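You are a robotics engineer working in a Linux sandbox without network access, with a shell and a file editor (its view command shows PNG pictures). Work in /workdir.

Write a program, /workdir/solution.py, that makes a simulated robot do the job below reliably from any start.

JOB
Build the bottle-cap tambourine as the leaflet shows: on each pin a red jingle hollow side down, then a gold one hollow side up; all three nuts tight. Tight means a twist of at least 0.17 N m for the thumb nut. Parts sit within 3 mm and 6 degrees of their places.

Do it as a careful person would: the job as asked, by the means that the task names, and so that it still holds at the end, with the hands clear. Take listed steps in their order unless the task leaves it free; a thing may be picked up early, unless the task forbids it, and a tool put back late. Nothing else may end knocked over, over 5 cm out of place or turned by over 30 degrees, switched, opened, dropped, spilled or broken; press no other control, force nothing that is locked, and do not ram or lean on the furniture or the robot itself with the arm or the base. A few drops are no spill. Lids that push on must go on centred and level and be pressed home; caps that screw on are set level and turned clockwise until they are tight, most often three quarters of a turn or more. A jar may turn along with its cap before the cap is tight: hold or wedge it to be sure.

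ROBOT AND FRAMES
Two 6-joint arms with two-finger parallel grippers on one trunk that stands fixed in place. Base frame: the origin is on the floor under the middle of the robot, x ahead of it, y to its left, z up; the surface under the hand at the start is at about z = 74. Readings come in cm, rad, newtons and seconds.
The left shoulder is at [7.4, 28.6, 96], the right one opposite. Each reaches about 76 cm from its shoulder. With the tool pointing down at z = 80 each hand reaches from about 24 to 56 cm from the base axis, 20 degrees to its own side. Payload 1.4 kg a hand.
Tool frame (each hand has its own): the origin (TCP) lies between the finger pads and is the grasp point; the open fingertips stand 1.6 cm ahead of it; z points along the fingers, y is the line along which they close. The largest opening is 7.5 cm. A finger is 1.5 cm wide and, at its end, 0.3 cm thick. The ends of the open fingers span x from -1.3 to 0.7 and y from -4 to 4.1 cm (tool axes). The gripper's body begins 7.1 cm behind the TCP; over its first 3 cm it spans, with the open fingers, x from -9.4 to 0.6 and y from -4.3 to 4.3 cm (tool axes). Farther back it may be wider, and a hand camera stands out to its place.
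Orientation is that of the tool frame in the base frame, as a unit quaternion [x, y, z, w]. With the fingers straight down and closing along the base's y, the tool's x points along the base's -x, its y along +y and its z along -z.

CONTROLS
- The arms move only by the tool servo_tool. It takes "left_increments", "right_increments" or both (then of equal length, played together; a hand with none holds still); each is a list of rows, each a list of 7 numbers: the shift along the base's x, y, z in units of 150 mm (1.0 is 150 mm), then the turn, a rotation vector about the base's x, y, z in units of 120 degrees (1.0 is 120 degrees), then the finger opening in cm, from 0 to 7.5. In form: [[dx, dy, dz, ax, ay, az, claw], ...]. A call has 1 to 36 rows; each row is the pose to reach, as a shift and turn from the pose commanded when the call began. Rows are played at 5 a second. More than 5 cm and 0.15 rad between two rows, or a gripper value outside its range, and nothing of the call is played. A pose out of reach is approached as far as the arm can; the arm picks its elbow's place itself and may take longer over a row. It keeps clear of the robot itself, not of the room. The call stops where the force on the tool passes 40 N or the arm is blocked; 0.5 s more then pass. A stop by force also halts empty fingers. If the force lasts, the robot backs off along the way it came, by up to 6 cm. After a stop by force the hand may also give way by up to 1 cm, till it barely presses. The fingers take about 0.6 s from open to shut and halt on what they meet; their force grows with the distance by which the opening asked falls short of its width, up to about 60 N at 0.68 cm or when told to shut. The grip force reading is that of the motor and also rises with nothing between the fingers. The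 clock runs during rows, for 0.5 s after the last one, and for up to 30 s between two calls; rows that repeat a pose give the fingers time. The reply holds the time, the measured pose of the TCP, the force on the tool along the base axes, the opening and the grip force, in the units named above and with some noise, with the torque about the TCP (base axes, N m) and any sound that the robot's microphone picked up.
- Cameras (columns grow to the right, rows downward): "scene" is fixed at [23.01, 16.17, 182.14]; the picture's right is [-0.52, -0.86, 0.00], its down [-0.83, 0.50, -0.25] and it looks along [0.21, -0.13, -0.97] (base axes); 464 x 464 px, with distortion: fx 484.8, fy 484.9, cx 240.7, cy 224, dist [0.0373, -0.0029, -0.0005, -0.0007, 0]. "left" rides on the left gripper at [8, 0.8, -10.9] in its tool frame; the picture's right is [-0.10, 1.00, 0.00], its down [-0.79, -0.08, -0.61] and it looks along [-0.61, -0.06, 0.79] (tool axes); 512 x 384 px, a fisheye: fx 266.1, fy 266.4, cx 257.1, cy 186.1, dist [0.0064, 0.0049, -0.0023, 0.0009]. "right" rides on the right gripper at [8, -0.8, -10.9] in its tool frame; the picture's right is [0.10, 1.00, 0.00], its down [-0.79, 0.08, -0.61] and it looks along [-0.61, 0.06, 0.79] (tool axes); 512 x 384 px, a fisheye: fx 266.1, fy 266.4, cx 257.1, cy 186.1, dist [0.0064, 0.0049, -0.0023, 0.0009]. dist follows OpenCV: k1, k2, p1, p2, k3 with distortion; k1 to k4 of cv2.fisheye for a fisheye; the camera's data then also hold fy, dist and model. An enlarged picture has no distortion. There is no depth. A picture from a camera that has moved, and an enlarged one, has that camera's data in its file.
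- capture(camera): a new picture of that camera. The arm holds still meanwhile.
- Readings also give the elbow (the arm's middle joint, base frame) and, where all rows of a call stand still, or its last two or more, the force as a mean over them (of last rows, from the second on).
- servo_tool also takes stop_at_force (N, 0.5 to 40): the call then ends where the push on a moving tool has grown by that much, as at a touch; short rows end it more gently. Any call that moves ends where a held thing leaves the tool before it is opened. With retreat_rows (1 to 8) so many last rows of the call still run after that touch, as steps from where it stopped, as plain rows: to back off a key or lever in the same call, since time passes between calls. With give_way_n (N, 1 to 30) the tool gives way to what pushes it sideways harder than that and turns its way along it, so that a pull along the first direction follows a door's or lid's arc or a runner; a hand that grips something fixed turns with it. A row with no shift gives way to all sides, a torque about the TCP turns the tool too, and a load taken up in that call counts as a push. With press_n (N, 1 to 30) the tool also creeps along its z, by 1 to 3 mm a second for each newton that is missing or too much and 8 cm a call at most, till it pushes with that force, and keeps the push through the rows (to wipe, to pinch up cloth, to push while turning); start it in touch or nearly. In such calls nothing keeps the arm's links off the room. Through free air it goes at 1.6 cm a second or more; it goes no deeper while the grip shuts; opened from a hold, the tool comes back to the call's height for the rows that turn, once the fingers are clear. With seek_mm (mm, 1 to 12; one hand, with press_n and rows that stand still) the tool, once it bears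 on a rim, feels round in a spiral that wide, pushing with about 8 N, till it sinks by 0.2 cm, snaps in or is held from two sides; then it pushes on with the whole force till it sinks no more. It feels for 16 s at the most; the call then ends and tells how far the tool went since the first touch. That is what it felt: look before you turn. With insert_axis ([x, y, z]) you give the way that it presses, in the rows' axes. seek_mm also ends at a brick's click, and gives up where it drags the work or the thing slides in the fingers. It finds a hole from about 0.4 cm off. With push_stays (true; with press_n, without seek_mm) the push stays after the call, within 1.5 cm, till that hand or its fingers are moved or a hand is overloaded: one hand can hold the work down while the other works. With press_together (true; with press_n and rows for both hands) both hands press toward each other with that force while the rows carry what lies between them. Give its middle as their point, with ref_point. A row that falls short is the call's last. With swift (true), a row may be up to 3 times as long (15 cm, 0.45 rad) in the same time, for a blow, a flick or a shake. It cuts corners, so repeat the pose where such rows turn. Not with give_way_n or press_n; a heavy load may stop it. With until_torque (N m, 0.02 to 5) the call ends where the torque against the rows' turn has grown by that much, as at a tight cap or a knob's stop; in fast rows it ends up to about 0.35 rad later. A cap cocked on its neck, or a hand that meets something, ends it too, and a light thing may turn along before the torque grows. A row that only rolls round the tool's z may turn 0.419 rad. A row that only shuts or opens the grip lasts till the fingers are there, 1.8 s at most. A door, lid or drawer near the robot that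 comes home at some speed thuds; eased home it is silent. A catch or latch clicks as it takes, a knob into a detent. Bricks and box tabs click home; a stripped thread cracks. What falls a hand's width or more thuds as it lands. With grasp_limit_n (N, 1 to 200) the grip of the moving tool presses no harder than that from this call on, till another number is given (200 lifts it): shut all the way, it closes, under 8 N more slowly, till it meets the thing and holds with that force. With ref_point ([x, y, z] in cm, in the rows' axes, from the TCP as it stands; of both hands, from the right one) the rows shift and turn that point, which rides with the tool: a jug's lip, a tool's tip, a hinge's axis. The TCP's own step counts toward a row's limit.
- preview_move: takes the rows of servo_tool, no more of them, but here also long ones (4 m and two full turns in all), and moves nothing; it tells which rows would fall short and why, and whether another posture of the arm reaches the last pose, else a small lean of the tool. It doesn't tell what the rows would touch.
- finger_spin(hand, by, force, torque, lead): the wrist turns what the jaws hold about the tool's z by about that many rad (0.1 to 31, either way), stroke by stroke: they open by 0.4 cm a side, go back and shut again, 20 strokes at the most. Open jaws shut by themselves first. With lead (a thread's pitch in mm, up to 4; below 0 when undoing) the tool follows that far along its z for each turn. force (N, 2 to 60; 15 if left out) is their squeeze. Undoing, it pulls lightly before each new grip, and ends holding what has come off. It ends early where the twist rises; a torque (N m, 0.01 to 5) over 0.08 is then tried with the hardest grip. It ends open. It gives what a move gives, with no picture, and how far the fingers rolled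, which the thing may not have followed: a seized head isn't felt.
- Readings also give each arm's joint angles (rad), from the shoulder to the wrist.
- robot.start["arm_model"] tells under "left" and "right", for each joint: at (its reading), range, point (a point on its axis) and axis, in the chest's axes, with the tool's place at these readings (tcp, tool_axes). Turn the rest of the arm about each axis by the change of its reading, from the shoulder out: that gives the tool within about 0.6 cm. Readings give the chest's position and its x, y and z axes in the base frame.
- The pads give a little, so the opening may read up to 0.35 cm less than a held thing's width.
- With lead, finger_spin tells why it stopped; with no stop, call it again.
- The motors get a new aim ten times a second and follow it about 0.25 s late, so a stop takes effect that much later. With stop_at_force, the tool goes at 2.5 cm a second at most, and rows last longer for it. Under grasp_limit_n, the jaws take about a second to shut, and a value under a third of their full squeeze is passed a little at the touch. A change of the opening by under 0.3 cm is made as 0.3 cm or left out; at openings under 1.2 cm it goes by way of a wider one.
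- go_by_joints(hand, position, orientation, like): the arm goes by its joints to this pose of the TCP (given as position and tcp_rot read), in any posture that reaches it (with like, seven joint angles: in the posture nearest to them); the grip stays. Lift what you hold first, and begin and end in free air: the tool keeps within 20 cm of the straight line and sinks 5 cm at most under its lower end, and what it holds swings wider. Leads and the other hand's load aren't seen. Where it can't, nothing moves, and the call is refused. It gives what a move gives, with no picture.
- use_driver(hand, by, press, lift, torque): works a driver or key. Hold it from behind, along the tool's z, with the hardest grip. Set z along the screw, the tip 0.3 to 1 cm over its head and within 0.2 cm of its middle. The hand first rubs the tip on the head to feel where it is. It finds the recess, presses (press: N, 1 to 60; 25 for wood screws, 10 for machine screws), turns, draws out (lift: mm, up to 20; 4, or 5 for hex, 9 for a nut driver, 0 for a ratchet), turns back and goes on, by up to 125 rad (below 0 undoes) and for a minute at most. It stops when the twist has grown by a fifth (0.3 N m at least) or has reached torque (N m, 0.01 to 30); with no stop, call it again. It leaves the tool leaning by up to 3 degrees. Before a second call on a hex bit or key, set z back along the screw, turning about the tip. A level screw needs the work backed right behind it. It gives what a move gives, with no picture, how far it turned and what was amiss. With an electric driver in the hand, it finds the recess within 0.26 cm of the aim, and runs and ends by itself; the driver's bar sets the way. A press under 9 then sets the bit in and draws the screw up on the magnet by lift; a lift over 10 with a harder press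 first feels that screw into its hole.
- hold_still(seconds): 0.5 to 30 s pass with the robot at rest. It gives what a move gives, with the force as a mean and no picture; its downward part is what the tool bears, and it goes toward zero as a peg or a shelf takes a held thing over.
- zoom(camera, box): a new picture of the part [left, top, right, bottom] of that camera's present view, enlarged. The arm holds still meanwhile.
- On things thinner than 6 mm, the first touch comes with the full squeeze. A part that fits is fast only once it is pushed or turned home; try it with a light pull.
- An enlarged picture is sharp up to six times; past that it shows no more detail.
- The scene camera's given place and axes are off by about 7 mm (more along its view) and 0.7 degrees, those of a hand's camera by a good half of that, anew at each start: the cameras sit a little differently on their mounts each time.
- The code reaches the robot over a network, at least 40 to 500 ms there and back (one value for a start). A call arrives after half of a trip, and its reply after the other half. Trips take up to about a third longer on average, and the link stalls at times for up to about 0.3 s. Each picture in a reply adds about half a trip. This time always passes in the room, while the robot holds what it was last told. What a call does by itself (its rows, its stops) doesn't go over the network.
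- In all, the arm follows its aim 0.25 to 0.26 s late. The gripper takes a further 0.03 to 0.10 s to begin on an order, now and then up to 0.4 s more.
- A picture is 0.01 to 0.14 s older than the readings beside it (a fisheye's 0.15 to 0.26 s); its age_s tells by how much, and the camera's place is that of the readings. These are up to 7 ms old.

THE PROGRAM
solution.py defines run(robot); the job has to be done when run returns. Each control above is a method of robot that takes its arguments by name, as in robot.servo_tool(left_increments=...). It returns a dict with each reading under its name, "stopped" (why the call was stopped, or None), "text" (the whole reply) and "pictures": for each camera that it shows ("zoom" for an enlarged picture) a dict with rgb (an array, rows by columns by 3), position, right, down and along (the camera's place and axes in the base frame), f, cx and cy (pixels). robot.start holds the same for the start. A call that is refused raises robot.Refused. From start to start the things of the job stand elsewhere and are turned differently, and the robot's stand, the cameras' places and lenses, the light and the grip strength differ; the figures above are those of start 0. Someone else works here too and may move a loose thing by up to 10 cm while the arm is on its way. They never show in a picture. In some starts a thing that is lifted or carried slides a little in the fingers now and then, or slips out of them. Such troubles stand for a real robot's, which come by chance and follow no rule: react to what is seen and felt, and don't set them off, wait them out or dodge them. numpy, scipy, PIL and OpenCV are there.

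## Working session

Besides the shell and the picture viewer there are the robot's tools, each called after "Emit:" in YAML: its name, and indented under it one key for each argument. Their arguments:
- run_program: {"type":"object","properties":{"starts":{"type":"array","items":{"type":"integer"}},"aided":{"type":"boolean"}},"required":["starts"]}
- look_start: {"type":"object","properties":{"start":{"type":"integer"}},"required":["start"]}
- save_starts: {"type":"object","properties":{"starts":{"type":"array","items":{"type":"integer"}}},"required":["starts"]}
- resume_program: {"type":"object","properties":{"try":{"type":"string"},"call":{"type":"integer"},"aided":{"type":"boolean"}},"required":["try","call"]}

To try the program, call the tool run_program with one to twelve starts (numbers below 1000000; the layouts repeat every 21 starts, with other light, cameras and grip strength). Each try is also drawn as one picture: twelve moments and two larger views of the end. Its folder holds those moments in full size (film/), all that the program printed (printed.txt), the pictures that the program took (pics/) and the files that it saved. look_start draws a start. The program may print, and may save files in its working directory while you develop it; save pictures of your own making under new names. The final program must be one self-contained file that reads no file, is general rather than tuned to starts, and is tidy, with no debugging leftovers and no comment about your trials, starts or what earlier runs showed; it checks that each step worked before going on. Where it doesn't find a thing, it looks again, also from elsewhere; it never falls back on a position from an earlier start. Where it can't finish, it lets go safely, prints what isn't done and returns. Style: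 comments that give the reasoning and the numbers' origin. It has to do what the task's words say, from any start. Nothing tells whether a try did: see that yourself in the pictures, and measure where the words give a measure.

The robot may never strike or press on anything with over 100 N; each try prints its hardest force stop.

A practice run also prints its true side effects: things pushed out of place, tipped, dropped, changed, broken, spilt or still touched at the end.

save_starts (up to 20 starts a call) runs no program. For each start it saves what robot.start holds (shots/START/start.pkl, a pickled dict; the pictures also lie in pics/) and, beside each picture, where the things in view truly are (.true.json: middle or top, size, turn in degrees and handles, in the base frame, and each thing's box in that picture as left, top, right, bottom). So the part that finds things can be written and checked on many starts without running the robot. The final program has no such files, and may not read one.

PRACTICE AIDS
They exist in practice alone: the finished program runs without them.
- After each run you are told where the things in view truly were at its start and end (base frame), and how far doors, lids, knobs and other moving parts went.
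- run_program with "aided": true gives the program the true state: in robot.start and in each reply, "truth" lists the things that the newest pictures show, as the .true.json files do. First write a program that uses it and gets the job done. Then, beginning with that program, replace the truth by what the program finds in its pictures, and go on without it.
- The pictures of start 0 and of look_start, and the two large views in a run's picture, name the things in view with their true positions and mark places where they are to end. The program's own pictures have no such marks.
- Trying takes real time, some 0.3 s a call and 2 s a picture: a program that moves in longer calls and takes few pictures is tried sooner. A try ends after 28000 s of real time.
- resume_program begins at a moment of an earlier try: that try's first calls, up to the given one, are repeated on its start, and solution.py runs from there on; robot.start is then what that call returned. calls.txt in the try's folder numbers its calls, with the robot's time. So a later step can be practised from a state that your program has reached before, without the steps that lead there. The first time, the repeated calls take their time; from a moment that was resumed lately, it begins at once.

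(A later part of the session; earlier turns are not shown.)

```bash
cd /workdir && sed -n 1,330p src/50_job.py
```

```text
# ---------------------------------------------------------------- the job

CARRY = 83.0            # TCP height at which a held part clears the bolts by a finger's breadth
NEAR = 28.0             # nothing is put down nearer to the trunk than this x
LEANS = (0.0, 0.1, 0.2, 0.3, 0.4, 0.5, 0.6, 0.7, -0.15, -0.3)   # rad; leaning the fingers outward adds up to 17 cm of reach
TIPPING = (-0.5, -0.35, 0.65, 0.8)      # leans 1.15 rad apart, at which hand and camera still clear the table
RELEASE = {RED: 0.95, GOLD: 1.1, BEAD: 0.5, NUT: CAP + 0.55}    # a part is let go this far over the hoop, the fingertips clear of it
PART_OPENING, RING_OPENING = 4.8, 6.0       # about 1 cm to spare on each side; the jingles wait 5.2 cm apart
RING_WIDTH = HOOP_OUTER - HOOP_INNER + 0.1  # flat pads don't get into the curve
# Where to aim (tool x, y; cm) after a part has met the tip of its post, which takes a miss of 0.15 cm.
RETRIES = [(0, 0), (0.12, 0), (-0.12, 0), (0, 0), (0, 0.13), (0, -0.13), (0.26, 0), (-0.26, 0)]
# N m beyond the free run: 0.17 are asked for, and a reading is good to 0.05. The less will do where the fingers slip.
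TWIST, LEAST_TWIST = 0.3, 0.24
MOST_TURNS = 10         # a nut seats after 6 to 7 turns
FORTH, BACK = 0.22, 0.33        # rad a row that the wrist rolls, with the nut and empty
MOST_ATTEMPTS, MOST_TROUBLES = 70, 8        # at the job's 21 steps in all, and troubles in a row


class Stance:
    """One way for a hand to hold a part that stands at some place."""

    def __init__(self, arm, lean, yaw, T, cost=0.0, cramped=False):
        self.arm, self.lean, self.yaw, self.pose, self.cramped = arm, lean, yaw, T, cramped
        self.cost = cost + 2 * cramped

    @cached_property
    def roomy(self):
        T = self.pose
        return not near_trunk(T) or self.arm.has_room(at_height(T, CARRY), shifted(T, [-1, 0, 0]))

    @property
    def easy(self):
        """Clear of tall things, and with 1.5 cm of reach to spare."""
        outward = 1.5 * heading(self.arm.bearing(self.pose[:3, 3]))
        return not self.cramped and self.arm.bend(shifted(at_height(self.pose, CARRY), outward)) > 0


def like(stances):
    """The arms and leans that occur among these stances."""
    return list(dict.fromkeys((stance.arm, stance.lean) for stance in stances))


def ring_grips(leans):
    """Hand poses in a ring's frame (origin on its top): across its width, midway between two posts."""
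    for lean in leans:
        for k in np.arange(8) + 0.5:
            for way in (1, -1):
                R = hand_axes(k * np.pi / 4 + way * np.pi / 2, lean)
                # The fingertips span x from -1.3 to 0.7; their lowest corner stays just over the ring's underside.
                yield lean, pose(R, post_at(k) + (np.sin(lean) - 0.78) * UP - R @ [-0.3, 0, FINGERTIP])


class Job(Bench):
    def __init__(self, robot):
        super().__init__(robot)
        self.carried = None                 # (kind, stance, pose in the tool's frame) of what a hand holds
        self.tried = []                     # the stances used since the last step that worked
        self.turned = dict.fromkeys(BOLTS, 0.0)     # the turns that each nut has been given
        self.twist = dict.fromkeys(BOLTS, 0.0)      # and the most twist that it has taken
        self.settled = None                 # where the hoop was put to be worked on

    # -- planning a carry

    def stances(self, kind, place, among=None, yaws=None):
        """The ways to hold a part at place. Small leans and rolls and a well bent elbow cost least."""
        discs, hand, found = self.obstacles(place), hand_points(PART_OPENING), []
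        for arm, lean in among or [(arm, lean) for arm in self.arms for lean in LEANS]:
            failed = sum(old.arm is arm and old.lean == lean for old in self.tried)
            for yaw in yaws or arm.bearing(place) + np.array([0, 0.5, -0.5, 1, -1, 1.5, -1.5]):
                T = kind.grip(place, yaw, lean)
                bent = arm.bend(T, at_height(T, CARRY))
                if bent > 0.35 and clearance(apply(T, hand), discs) > 0.15:
                    hidden = max(0, 16 - (T @ arm.mount)[0, 3])     # the robot's stand gets in the camera's way
                    cost = abs(lean) + 0.4 * abs(wrapped(yaw - arm.bearing(place))) + 1.5 * max(0, 0.8 - bent) + 0.2 * (failed + hidden)
                    found.append(Stance(arm, lean, yaw, T, cost, self.cramped(hand, T)))
        return found

    def pair_up(self, firsts, lasts, tilt=0.0):
        """The cheapest two stances of one arm between which the part tilts that much; with the lean kept, it stays level."""
        pairs = [(a, b) for a in firsts for b in lasts if a.arm is b.arm and np.isclose(abs(a.lean - b.lean), tilt)]
        for a, b in sorted(pairs, key=lambda pair: pair[0].cost + pair[1].cost):
            self.park(a.arm.other)
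            if a.roomy and b.roomy:
                return a, b

    def free_spots(self, near):
        """Places on the bare table, in easy reach and with room for the fingers, the nearest first."""
        spots = np.stack([GRID_X, GRID_Y, np.full_like(GRID_X, TABLE)], -1)[::5, ::5][self.room[::5, ::5] > 3.5]
        discs = self.obstacles(near) + [[*self.hoop[:2, 3], HOOP_OUTER + 1, CARRY]]
        return sorted((p for p in spots if p[0] > NEAR and self.ends[0] + 10 < p[1] < self.ends[1] - 10
                       and 25 < min(apart(p, arm.base) for arm in self.arms) < 46
                       and clearance(p[None] - 9 * UP, discs) > 5), key=lambda p: apart(p, near))

    def plan_move(self, firsts, spots, stances_at, tilt=0.0):
        """The first of these spots that a part can be brought to, as (first stance, spot, last stance)."""
        for spot in spots if firsts else []:
            pair = self.pair_up(firsts, [last for last in stances_at(spot) if last.easy], tilt)
            if pair:
                return pair[0], spot, pair[1]

    def can_hold(self, kind, place, among, yaws=None):
        return any(stance.easy and stance.roomy for stance in self.stances(kind, place, among, yaws))

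    # -- small parts

    def hover(self, kind, stance):
        stance.arm.opening = PART_OPENING
        stance.arm.arrive(*stance.arm.way_to(raised(stance.pose, kind.high + 1.8), CARRY))

    def lift(self, kind, place, stance, grip, lies):
        """Take the part that was listed at place and has the pose lies, with the hand at grip."""
        arm = stance.arm
        arm.come_down(grip, kind.high + 1.2)
        arm.grip(22, 2 * kind.radius)
        self.loose[kind] = [p for p in self.loose[kind] if p is not place]
        self.carried = kind, stance, inverse(arm.pose) @ lies
        arm.move(raised(arm.pose, 1.2), pace=0.5)       # slowly off the peg

    def pick(self, kind, place, stance):
        arm = stance.arm
        log(kind.name, "from", place, arm.name, "lean", stance.lean, "roll %.1f" % (stance.yaw - arm.bearing(place)), "t", arm.reply["t"])
        self.tried.append(stance)
        self.hover(kind, stance)
        try:
            seen = self.find_part(arm, kind, place)
        except Trouble:
            if not kind.jingle:
                bore = self.find_lying(arm, kind, place)[1]
                self.stand_up(kind, place, TIPPING, [bore, bore + np.pi])
            raise
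        self.lift(kind, place, stance, kind.grip(seen, stance.yaw, stance.lean), flat_pose(seen))

    def let_go(self):
        self.carried[1].arm.fingers(PART_OPENING)
        self.carried = None

    def set_down(self, goal, stance):
        kind, _, held = self.carried
        arm, R = stance.arm, stance.pose[:3, :3]
        rims = apply(held, np.vstack([circle(r, z, 12)[0] for r, z in kind.profile])) @ R.T
        T = pose(R, goal - [*rims[:, :2].mean(0), rims[:, 2].min()])
        arm.move(*arm.way_to(raised(T, 1.5), CARRY))
        arm.move(raised(T, -0.3), pace=0.5, free=False)
        arm.relax()
        self.let_go()
        arm.rise(CARRY)
        self.loose[kind].append(goal)
        self.ruled_out = [(other, p) for other, p in self.ruled_out if apart(p, goal) > 3]

    def stand_up(self, kind, place, leans, yaws):
        """Tip a lying part by 66 degrees in the fingers and set it down; from 48 on, even a bead falls upright by itself.

        It is taken at one of these leans and yaws. On its side a nut is as high as a bead, and is held like one.
        """
        # If no hand can lean that way where the part lies, it is first laid elsewhere, its bore toward the arm.
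        for tilt, among in ((1.15, list(product(self.arms, leans))), (0, None)):
            firsts = self.stances(BEAD, place, among, yaws)
            among = list(product(self.arms, TIPPING)) if tilt else like(firsts)
            plan = self.plan_move(firsts, self.free_spots(place)[:90:2], lambda spot: self.stances(BEAD, spot, among), tilt)
            if plan:
                first, spot, last = plan
                log("stand up", first.arm.name, first.lean, "roll %.1f" % wrapped(first.yaw - first.arm.bearing(place)), last.lean, spot)
                self.hover(BEAD, first)
                seen, bore = self.find_lying(first.arm, kind, place)
                yaw = first.yaw + wrapped(bore - first.yaw, np.pi)
                self.lift(kind, place, first, BEAD.grip(seen, yaw, first.lean), lying(kind, seen, yaw))
                return self.set_down(spot, last)
        raise Trouble("no hand can stand up the %s at %s" % (kind.name, np.round(place[:2])))

    def turn_over(self, place):
        """Tip a nut by 80 degrees onto its rim (from 70 on it stays there), and then onward."""
        def stances_at(spot):
            lasts = self.stances(BEAD, spot, list(product(self.arms, [-0.5])))
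            return [last for last in lasts if last.easy and self.can_hold(BEAD, spot, [(last.arm, 0.8)], [last.yaw])]

        plan = self.plan_move(self.stances(NUT, place, list(product(self.arms, [0.9]))), self.free_spots(place), stances_at, 1.4)
        if not plan:
            raise Trouble("no hand can turn the nut over")
        first, spot, last = plan
        log("turn over", spot, last.arm.name, "roll %.1f" % (last.yaw - last.arm.bearing(spot)))
        self.pick(NUT, place, first)
        self.set_down(spot, last)
        self.stand_up(NUT, spot, [0.8], [last.yaw])

    def ferry(self, kind, place, suits, among=None):
        """Move a part to the nearest free spot that suits, and return that spot."""
        firsts = self.stances(kind, place, among)
        spots = islice(filter(suits, self.free_spots(place)), 40)
        plan = self.plan_move(firsts, spots, lambda spot: self.stances(kind, spot, like(firsts)))
        if not plan:
            self.ruled_out.append((kind, place))
            raise Trouble("no hand can move the %s at %s" % (kind.name, np.round(place[:2])))
        first, spot, last = plan
        log("ferry to", spot)
        self.pick(kind, place, first)
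        self.set_down(spot, last)
        return spot

    def draw_near(self, place):
        """Drag a nut that is too far off to be pinched, with the shut fingertips hooked behind it.

        With the camera turned to the side the hand can lean till it lies almost in line with the arm.
        """
        arm = min(self.arms, key=lambda arm: apart(place, arm.base))
        hand, discs, plans = hand_points(0), self.obstacles(place), []

        def hook(R, at):
            behind = R[:, 2] * [1, 1, 0] / np.linalg.norm(R[:2, 2])
            return pose(R, at + (NUT.radius + 0.8) * behind + 0.4 * UP - R @ [-0.1, 0, FINGERTIP])

        for lean, roll, aside, length in product((0.7, 0.8, 0.9, 1.0), (1.57, -1.57), (0, 0.2, -0.2, 0.4, -0.4), (8, 5, 3)):
            yaw = arm.bearing(place) + aside
            R, pull = hand_axes(yaw, lean) @ turn([0, 0, roll]), -length * heading(yaw)
            way = [hook(R, place + share * pull) for share in (0, 0.5, 1)]
            if self.room_at(place + pull)[0] > 2 and arm.bend(*way, at_height(way[0], CARRY)) > 0.45:
                if clearance(np.vstack([apply(T, hand) for T in way]), discs) > 0.3:
                    plans.append((lean + abs(aside) - 0.1 * length + 2 * self.cramped(hand, *way), R, pull))
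        if not plans:
            raise Trouble("no hand reaches the nut at %s" % np.round(place[:2]))
        _, R, pull = min(plans, key=lambda plan: plan[0])
        log("draw", place, pull, R[:, 2])
        self.park(arm.other)
        arm.opening = 0
        arm.arrive(*arm.way_to(raised(hook(R, place + pull), 6), CARRY), raised(hook(R, place), 3))
        seen = self.find_part(arm, NUT, place)
        arm.arrive(raised(hook(R, seen), 1.5), pace=1.0)
        pressed = raised(hook(R, seen), -1.2)       # a few newtons keep the tips on the table
        arm.move(pressed, pace=0.5, free=False)
        log("   on it", gap(arm.pose, hook(R, seen))[:3], arm.reply[arm.name + "_force"])
        arm.follow(arm.path_through([shifted(pressed, pull)], 0.8, arm.joints_for(pressed)), free=False)
        arm.move(raised(hook(R, seen + pull), 3), pace=1.0, rest=1)
        drawn = np.r_[self.find_part(arm, NUT, seen + pull, 4)[:2], TABLE]
        self.loose[NUT] = [drawn if p is place else p for p in self.loose[NUT]]
        return drawn

    def thread(self, k, stance):
        """Bring the held part's hole onto post k. Returns the hand's pose with the hole at the post's tip, and that tip."""
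        kind, first, guess = self.carried
        arm, axes, held = stance.arm, stance.pose[:3, :3], guess
        tip, retries = apply(self.hoop, post_at(k) + UP * post_high(k)), list(RETRIES)
        for _ in range(len(RETRIES) + 3):
            point = apply(held, kind.mouth * UP)
            q = arm.joints_for(pose(axes, tip - axes @ point))
            if q is None or not retries:
                break
            hover = arm.pose_at(arm.sunk(q, point, tip[2] + kind.radius + kind.mouth + (0.9 if self.capped else 0.5)))      # from there the tip shows
            arm.arrive(*arm.way_to(hover, CARRY))
            held = self.held_part(arm, kind, held)
            self.carried, point = (kind, first, held), apply(held, kind.mouth * UP) + [*retries[0], 0]
            tip = self.tip_of(arm, k)
            log("   miss", arm.landing(arm.q, [point], [tip]))
            for _ in range(4):
                t = arm.reply["t"]  # DEV
                aimed = arm.aim([point], [tip], 0.05)
                if not aimed:
                    break
                tip = self.tip_of(arm, k)
                log("   aimed", "%.1f s" % (arm.reply["t"] - t), arm.landing(arm.q, [point], [tip]))
                if np.linalg.norm(arm.landing(arm.q, [point], [tip])) < 0.075:
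                    break
            if not aimed:
                continue
            R = arm.pose_at(arm.sunk(arm.q, point, tip[2]))[:3, :3]
            entry = pose(R, tip - R @ point)
            self.pending = kind, k
            arm.sink(point, tip[2] - 0.5, raised(entry, -0.9))
            log("   down", apply(arm.pose, point) - tip, arm.reply[arm.name + "_force"])
            if apply(arm.pose, point)[2] < tip[2] - 0.55:       # a part that stands on the tip reads 0.2 to 0.3 lower
                return entry, tip
            log("   BLOCKED")
            retries.pop(0)
            arm.move(raised(arm.pose, 1.2), pace=0.6, free=False)
        raise Trouble("the %s does not go onto its post" % kind.name)

    def fit_part(self, kind, k):
        """Take a waiting part and put it on post k. Returns how much lower than expected it has come to sit."""
        if not self.loose[kind]:
            raise Trouble("a %s is missing" % kind.name)
        self.bring_hoop_near()
        # Leaning more than 0.5 rad, the camera is too low to judge the post's place; a stretched arm can't be aimed finely.
        lasts = [b for b in self.stances(kind, apply(self.hoop, post_at(k) + RELEASE[kind] * UP))
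                 if b.lean <= 0.5 and b.arm.bend(raised(b.pose, 5)) > 0.62]
        place = min(self.loose[kind], key=lambda p: apart(p, self.hoop[:3, 3]))
        for _ in range(3):
            if kind is NUT and not self.stances(kind, place):
                place = self.draw_near(place)
        plan = self.pair_up(self.stances(kind, place), lasts)
        if not plan:
            place = self.ferry(kind, place, lambda spot: any(a.bend(kind.grip(spot, a.bearing(spot), lean)) > 0.7 for a, lean in like(lasts)))
            plan = self.pair_up(self.stances(kind, place), lasts)
        if not plan:
            raise Trouble("no hand can bring the %s to its post" % kind.name)
        arm = plan[0].arm
        self.pick(kind, place, plan[0])
        log("   to post", k, "roll %.1f" % (plan[1].yaw - arm.bearing(plan[1].pose[:3, 3])))
        entry, tip = self.thread(k, plan[1])
        if kind is not NUT:
            arm.move(raised(entry, RELEASE[kind] + kind.mouth - post_high(k)), pace=0.5, free=False)
        self.let_go()
        arm.move(raised(entry, 1.0), pace=1.2, rest=1)
        seat = tip + (SEAT[kind] + 0.5 * (kind is NUT) - post_high(k)) * UP
        seen = self.find_part(arm, kind, seat, 0.8)
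        if np.linalg.norm(seen - seat) > 0.8:
            raise Trouble("the %s does not sit on its post" % kind.name)
        self.fitted[kind].append(k)
        self.pending = None
        return seat[2] - seen[2]

    # -- the hoop as a whole

    def work_place(self):
        """Where the hoop should lie: the right hand serves all posts, and the left brings the teal hoop.

        Returns that place and the loose parts that stand in the way there.
        """
        here = self.hoop[:3, 3]
        need = min(HOOP_OUTER + 1, self.room_at(here)[0] - 0.3)
        best = (np.inf, here, [])
        for goal in [here] + [np.array([x, y, HOOP_TOP]) for x in range(37, 56) for y in range(-15, 16)]:
            way = np.linspace(here, goal, 12)
            far = max(0, apart(goal, self.right.base) - 47) + max(0, apart(goal, self.left.base) - 54)
            cost = far + 0.1 * apart(goal, here) + 2 * (goal is not here)
            if cost < best[0] and self.room_at(way).min() > need:
                in_way = [(kind, p) for kind, p in self.on_table() if goal is not here and min(apart(p, w) for w in way[1:]) < HOOP_OUTER + 3]
                best = min(best, (cost + len(in_way), goal, in_way), key=lambda choice: choice[0])
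        return best[1:]

    def bring_hoop_near(self):
        here = self.hoop[:3, 3]
```

```bash
cd /workdir && sed -n 331,660p src/50_job.py
```

```text
        if self.settled is not None and apart(here, self.settled) < 3:
            return
        goal, in_way = self.work_place()
        log("work place", goal, len(in_way))
        for kind, place in in_way:
            self.ferry(kind, place, lambda spot: min(apart(spot, w) for w in np.linspace(here, goal, 12)) > HOOP_OUTER + 5)
        self.slide_hoop(flat_pose(goal, yaw_of(self.hoop)), 1.5, np.pi)
        self.settled = self.hoop[:3, 3]

    def slide_plan(self, goal):
        """The arm and grip that take the hoop farthest toward goal, and the share of the way that they manage."""
        hand, discs, plans = hand_points(RING_OPENING), self.obstacles(hoop=False), []
        for lean, G in ring_grips((0, 0.25, 0.5)):
            G = raised(G, CAP * self.capped)
            if clearance(apply(self.hoop @ G, hand_points(RING_WIDTH + 0.2)), self.post_discs(self.hoop)) < 0:
                continue
            for arm in self.arms:
                done = 0
                for share in np.linspace(0, 1, 11):
                    T = between(self.hoop, goal, share) @ G
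                    if T[0, 3] < NEAR or arm.bend(T, raised(T, 5)) < 0.5 or clearance(apply(T, hand), discs) < 0.2:
                        break
                    done = share
                if done:
                    plans.append((done - 0.1 * lean + 0.02 * arm.bend(self.hoop @ G), arm, G, done))
        for _, arm, G, share in sorted(plans, key=lambda plan: -plan[0]):
            way = [raised(self.hoop @ G, 5)] + [between(self.hoop, goal, s) @ G for s in np.linspace(0, share, 4)]
            self.park(arm.other)
            if not any(map(near_trunk, way)) or arm.has_room(*way):
                return arm, G, share
        raise Trouble("no hand can shift the hoop")

    def slide_hoop(self, goal, near, angle):
        """Slide the hoop over the table by its rim, till it is within near (cm) and angle (rad) of goal."""
        for _ in range(6):
            miss = gap(goal, self.hoop)
            if np.linalg.norm(miss[:2]) < near and abs(miss[5]) < angle:
                return
            arm, G, share = self.slide_plan(goal)
            log("slide", miss[:2], "%.0f" % np.degrees(miss[5]), arm.name, "share", share, "t", arm.reply["t"])
            arm.opening = RING_OPENING
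            arm.arrive(*arm.way_to(raised(self.hoop @ G, 5), CARRY + 1))
            start = self.refit_hoop(arm.capture(), 1.0)
            start = flat_pose(start[:3, 3], yaw_of(start))
            arm.come_down(start @ G, 2.5)
            arm.grip(30, RING_WIDTH)
            held = inverse(arm.pose) @ self.hoop
            way = [raised(between(start, goal, s) @ G, 0.1) for s in np.linspace(0, share, 12)[1:]]
            arm.move(*way, pace=2.0, free=False)
            arm.relax()
            slid = arm.pose @ held
            self.hoop = flat_pose([*slid[:2, 3], HOOP_TOP], yaw_of(slid))
            arm.fingers(RING_OPENING)
            arm.move(raised(arm.pose, 5), pace=1.5, rest=1)
            self.refit_hoop(arm.capture(), 1.0)
        raise Trouble("the hoop does not get to its place")

    # -- the teal hoop

    def teal_grip(self, arm):
        """The grip on the teal hoop nearest to the arm."""
        for _, G in sorted(ring_grips((0, 0.2, 0.4)), key=lambda grip: (grip[0], apart((self.teal @ grip[1])[:3, 3], arm.base))):
            T = self.teal @ G
            if (arm.bend(T, raised(T, 8)) > 0.4 and clearance(apply(T, hand_points(RING_OPENING)), self.obstacles(self.teal)) > 0
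                    and (not near_trunk(T) or arm.has_room(raised(T, 8), T))):
                return G
        raise Trouble("no hand can take the teal hoop")

    def take_teal(self, arm):
        """Lift the teal hoop; returns its pose in the tool's frame."""
        self.park(arm.other)
        arm.opening = RING_OPENING
        for height in (6, 2.5):       # the first look shows its holes, between which it is taken
            G = self.teal_grip(arm)
            arm.arrive(*arm.way_to(raised(self.teal @ G, height), CARRY + 1))
            view = arm.capture()
            seen = view.pose @ self.find_teal(view, inverse(view.pose) @ self.teal, 1.0)
            self.teal = flat_pose([*seen[:2, 3], self.teal[2, 3]], yaw_of(seen))
        ring = flat_pose(seen[:3, 3], yaw_of(seen))
        ring = raised(ring, gap(seen @ G, ring @ G)[2])     # after a fall it may lie aslant
        arm.come_down(ring @ G, 2)
        arm.grip(200, RING_WIDTH)
        held = inverse(arm.pose) @ ring
        self.carried = None, Stance(arm, 0, 0, arm.pose), held
        arm.move(raised(arm.pose, 1.5), pace=0.5)
        arm.move(at_height(arm.pose, CARRY + 2), rest=1)
        was = held  # DEV
        held = arm.mount @ self.find_teal(arm.capture(), inverse(arm.mount) @ held, 0.6)
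        log("   held", gap(held, was)[:3], np.degrees(gap(held, was)[3:]))
        return held

    def fit_teal(self):
        """Lower the teal hoop over all three bolts at once."""
        self.bring_hoop_near()
        arm = self.left
        log("teal t", arm.reply["t"])
        held = self.take_teal(arm)
        turns = sorted((held @ flat_pose([0, 0, 0], k * np.pi / 4) for k in range(8)),
                       key=lambda Z: apart((self.hoop @ inverse(Z))[:3, 3], arm.base))
        held = next((Z for Z in turns if arm.bend(*(raised(self.hoop @ inverse(Z), z) for z in (CAP, 9))) > 0.5), None)
        if held is None:
            raise Trouble("the teal hoop cannot be brought over the bolts")
        holes = [post_at(k) - HOOP_THICK * UP for k in BOLTS]
        H = self.hoop
        for attempt in range(5):
            entry = raised(flat_pose(H[:3, 3], yaw_of(H)) @ inverse(held), BOLT_HIGH + HOOP_THICK)
            hover = arm.pose_at(arm.sunk(arm.joints_for(entry), held[:3, 3], H[2, 3] + BOLT_HIGH + HOOP_THICK + 0.7))
            arm.arrive(*arm.way_to(hover, CARRY + 2))
            for look in range(4):
                view = arm.capture()
                H = self.refit_hoop(view, least=0.15)
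                held = arm.mount @ self.find_teal(view, inverse(arm.mount) @ held, 0.3)
                points, tips = apply(held, holes), apply(H, [post_at(k) + BOLT_HIGH * UP for k in BOLTS])
                miss = np.linalg.norm(arm.landing(arm.q, points, tips), axis=1).max()
                log("   miss", arm.landing(arm.q, points, tips).ravel(), "heights", (apply(arm.pose, points) - tips)[:, 2])
                if miss < 0.1 or miss > 0.3 or look == 3 or not arm.aim(points, tips, 0.07):
                    break
            if miss > 0.1:
                continue
            point, tip = points.mean(0), tips.mean(0)
            entry = arm.pose_at(arm.sunk(arm.q, point, tip[2]))
            arm.sink(point, tip[2] - 0.5, raised(entry, -1.2))
            view = arm.capture()
            seen = view.pose @ self.find_teal(view, inverse(arm.mount) @ held, 0.6)
            log("   down", (apply(arm.pose, points) - tips)[:, 2], (apply(seen, holes) - tips)[:, 2], arm.reply[arm.name + "_force"])
            if (apply(seen, holes) - tips)[:, 2].max() < -0.3:
                break
            arm.move(raised(arm.pose, 1.5), pace=0.6, free=False)
        else:
            raise Trouble("the teal hoop does not go over the bolts")
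        arm.move(raised(entry, -2.2), pace=0.4, free=False)
        arm.fingers(RING_OPENING)
        self.carried, self.capped = None, True
        arm.move(raised(entry, 2), pace=1.2, rest=1)
        self.refit_hoop(arm.capture())

    # -- the nuts

    def facing(self, k):
        """The hoop's turn that puts bolt k on the right arm's side and a little away from the left hand."""
        return self.right.bearing(self.hoop[:3, 3]) + np.pi + 0.4 - k * np.pi / 4

    def face_bolt(self, k):
        """Bring bolt k to where the upright right hand can roll freely over it."""
        self.bring_hoop_near()
        self.slide_hoop(flat_pose(self.hoop[:3, 3], self.facing(k)), 3.0, 0.25)

    def start_nut(self, k):
        """Set a nut on bolt k. The thread holds it 0.5 cm over the teal hoop; one that slides down has not caught it."""
        self.face_bolt(k)
        self.turned[k] = self.twist[k] = 0.0
        if self.fit_part(NUT, k) > 0.25:
            log("SLID DOWN")
            self.turned[k] = MOST_TURNS

    def reverse_nut(self, k):
        """A nut catches the thread with one face only, and both look alike: take it off again and turn it over."""
        self.face_bolt(k)
        self.fitted[NUT].remove(k)
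        self.pending = NUT, k
        place = apply(self.hoop, post_at(k) + (CAP + 0.1) * UP)
        spot = self.ferry(NUT, place, lambda spot: self.can_hold(NUT, spot, list(product(self.arms, [0.9]))), [(self.right, 0.0)])
        self.pending = None
        self.turn_over(spot)

    def hold_down(self, k):
        """The left fingertips press on the teal hoop opposite bolt k, the hand leaning away from the right one."""
        arm = self.left
        arm.opening = 0

        def touch(R):
            return pose(R, apply(self.hoop, post_at(k + 4) + CAP * UP) - R @ [-0.3, 0, FINGERTIP])

        for yaw in (0, 0.3, 0.6, 0.9):
            R = turn([0, 0, yaw]) @ turn([-0.7, 0, 0]) @ hand_axes(0)
            if arm.bend(touch(R), raised(touch(R), 5)) > 0.6:
                break
        arm.arrive(*arm.way_to(raised(touch(R), 4), CARRY + 2))
        self.refit_hoop(arm.capture(), 2.5, least=0.2)      # the free strokes have pushed it about
        arm.arrive(raised(touch(R), 1.5), pace=1.5)
        arm.move(raised(touch(R), -1.8), pace=0.5, free=False)      # the soft arm makes 7 N of that
        log("   hold", yaw, gap(arm.pose, touch(R))[:3], arm.reply["left_force"])
        if abs(gap(arm.pose, touch(R))[2]) > 0.9:
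            raise Trouble("the left hand does not rest on the teal hoop")

    def screw_home(self, k):
        """Run the nut on bolt k down and tighten it, stroke by stroke."""
        arm, holding, idle = self.right, False, []
        self.face_bolt(k)
        self.park(self.left)
        nut = apply(self.hoop, post_at(k))
        yaw = arm.bearing(nut)

        def grip(roll):
            return NUT.grip(nut, yaw + roll, 0)

        def widest():
            for sweep in (1.8, 1.6, 1.4, 1.1, 0.8):
                if arm.bend(grip(0)) > 0.3 and arm.has_room(*(grip(r) for r in np.linspace(sweep, -sweep, 9))):
                    return sweep
            raise Trouble("the right hand has no room to turn the nut")

        def roll_to(end, pace, height=0.0, **options):
            rolls = np.linspace(roll, end, int(abs(end - roll) / pace) + 2)[1:]
            arm.follow([arm.joints_for(raised(grip(r), height)) for r in rolls], free=False, swift=True, **options)
            return end

        arm.opening, sweep, roll = PART_OPENING, None, 0.0
        while self.turned[k] < MOST_TURNS and self.twist[k] < TWIST:
            turns = self.turned[k]
            nut[2] = HOOP_TOP + CAP + max(0, 0.55 - 0.1 * turns)        # it starts 5.5 mm up; the pitch is 1 mm
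            if sweep is None:
                arm.move(*arm.way_to(raised(grip(0), 1.5), CARRY))
                sweep = widest()
            if turns > 4.9 and not holding:
                self.hoop = shifted(self.hoop, (nut - apply(self.hoop, post_at(k))) * [1, 1, 0])
                self.hold_down(k)
                holding, sweep = True, widest()
            roll = roll_to(sweep, BACK, 0.4, rest=2)
            nut = self.find_part(arm, NUT, nut)
            arm.move(grip(sweep), pace=0.5)
            arm.grip(50 if holding else 12, 2 * NUT.radius)     # the pads pass on about 0.012 N m for each newton
            while roll > 0.01 - sweep and self.twist[k] < TWIST:
                # A seated nut gains 0.07 N m a radian; steps reckoned with 0.12 don't overshoot.
                step = min(roll + sweep, max(0.45, (TWIST - self.twist[k]) / 0.12) if holding else np.inf)
                roll = roll_to(roll - step, FORTH if turns and self.twist[k] < 0.1 else 0.13)
                self.turned[k] += step / (2 * np.pi)
                torque = arm.reply["right_torque"][2]
                if holding:
                    self.twist[k] = max(self.twist[k], torque - np.median(idle or [0.1]))
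                else:
                    idle.append(torque)
                log("      turns %.2f" % self.turned[k], "torque %.2f" % torque, gap(arm.pose, grip(roll))[:3], arm.width, "t", arm.reply["t"])
            arm.relax()
            arm.fingers(PART_OPENING)
        log("TIGHT" if self.twist[k] >= LEAST_TWIST else "LOOSE", k, "idle %.2f" % np.median(idle or [0.1]), "t", arm.reply["t"])
        arm.rise(CARRY)
        self.left.rise(CARRY + 2)
        self.refit_hoop(arm.capture(), 2.5)
        if self.twist[k] < LEAST_TWIST:
            raise Trouble("the nut does not get tight")

    # -- all of it

    def steps_left(self):
        """What the leaflet still asks for, in its order, as (what, how). The nut nearest to the right hand is first."""
        if self.hoop is None:
            return [("finding the parts, and all that follows", self.survey)]
        steps = [("a " + kind.name, partial(self.fit_part, kind, k))
                 for kind in (RED, GOLD, BEAD) for k in POSTS[kind] if k not in self.fitted[kind]]
        if not self.capped:
            steps.append(("the teal hoop", self.fit_teal))
        loose = [k for k in BOLTS if self.twist[k] < LEAST_TWIST]
        for k in sorted(loose, key=lambda k: abs(wrapped(self.facing(k) - yaw_of(self.hoop)))):
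            if k not in self.fitted[NUT]:
                steps.append(("a nut", partial(self.start_nut, k)))
            elif self.turned[k] >= MOST_TURNS:
                steps.append(("turning a nut over", partial(self.reverse_nut, k)))
            steps.append(("tightening a nut", partial(self.screw_home, k)))
        return steps

    def put_back(self):
        """Set a carried part on the table, or the teal hoop where it was taken."""
        kind, stance, _ = self.carried
        arm = stance.arm
        arm.rise(CARRY + 2)
        if kind is None:
            arm.move(*arm.way_to(raised(stance.pose, 1.5), CARRY + 2))
            arm.move(stance.pose, pace=0.5, free=False)
            return arm.fingers(RING_OPENING)
        plan = self.plan_move([stance], self.free_spots(arm.pose[:3, 3]), lambda spot: self.stances(kind, spot, like([stance])))
        if plan:
            self.set_down(*plan[1:])

    def clear_hands(self):
        """Put down what is carried, let go of what is not, and lift both hands."""
        if self.carried:
            arm = self.carried[1].arm
            # What has shifted in the fingers may be jammed on a post, and would lift the hoop with it.
            if arm.width > 1 and not (arm.lost and self.pending):
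                with suppress(Trouble):
                    self.put_back()
            self.carried = None
        for arm in self.arms:
            if arm.opening == 0 and arm.width > 0.1:
                arm.fingers(min(arm.width + 2, 7.5))
            arm.rise(CARRY + 2)
        self.left.regain_track()        # in case the right arm was stopped on its way up

    def build(self):
        """Work through the leaflet. After any trouble the hands are cleared and everything is looked for anew."""
        troubles = 0
        for _ in range(MOST_ATTEMPTS):
            if not self.steps_left() or troubles > MOST_TROUBLES:
                break
            try:
                if troubles:
                    self.clear_hands()
                    self.look_around()
                self.steps_left()[0][1]()
                troubles, self.tried = 0, []
            except Exception as trouble:        # also a refused call, or a fit to a picture that shows nothing
                log("TROUBLE", [what for what, _ in self.steps_left()[:1]], trouble, "" if isinstance(trouble, Trouble) else __import__("traceback").format_exc())
                print("Trouble: %s" % trouble)
                troubles += 1
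            checkpoint(self)
        for finish in (self.clear_hands, partial(self.park, self.left), partial(self.park, self.right)):
            with suppress(Trouble):
                finish()
        undone = [what for what, _ in self.steps_left()]
        print("Not done: " + "; ".join(undone) if undone else "The tambourine is built, with all three nuts tight.")


def run(robot):
    Job(robot).build()


def log(*words):  # DEV
    print(*words)  # DEV


def checkpoint(job):  # DEV
    pass  # DEV
```

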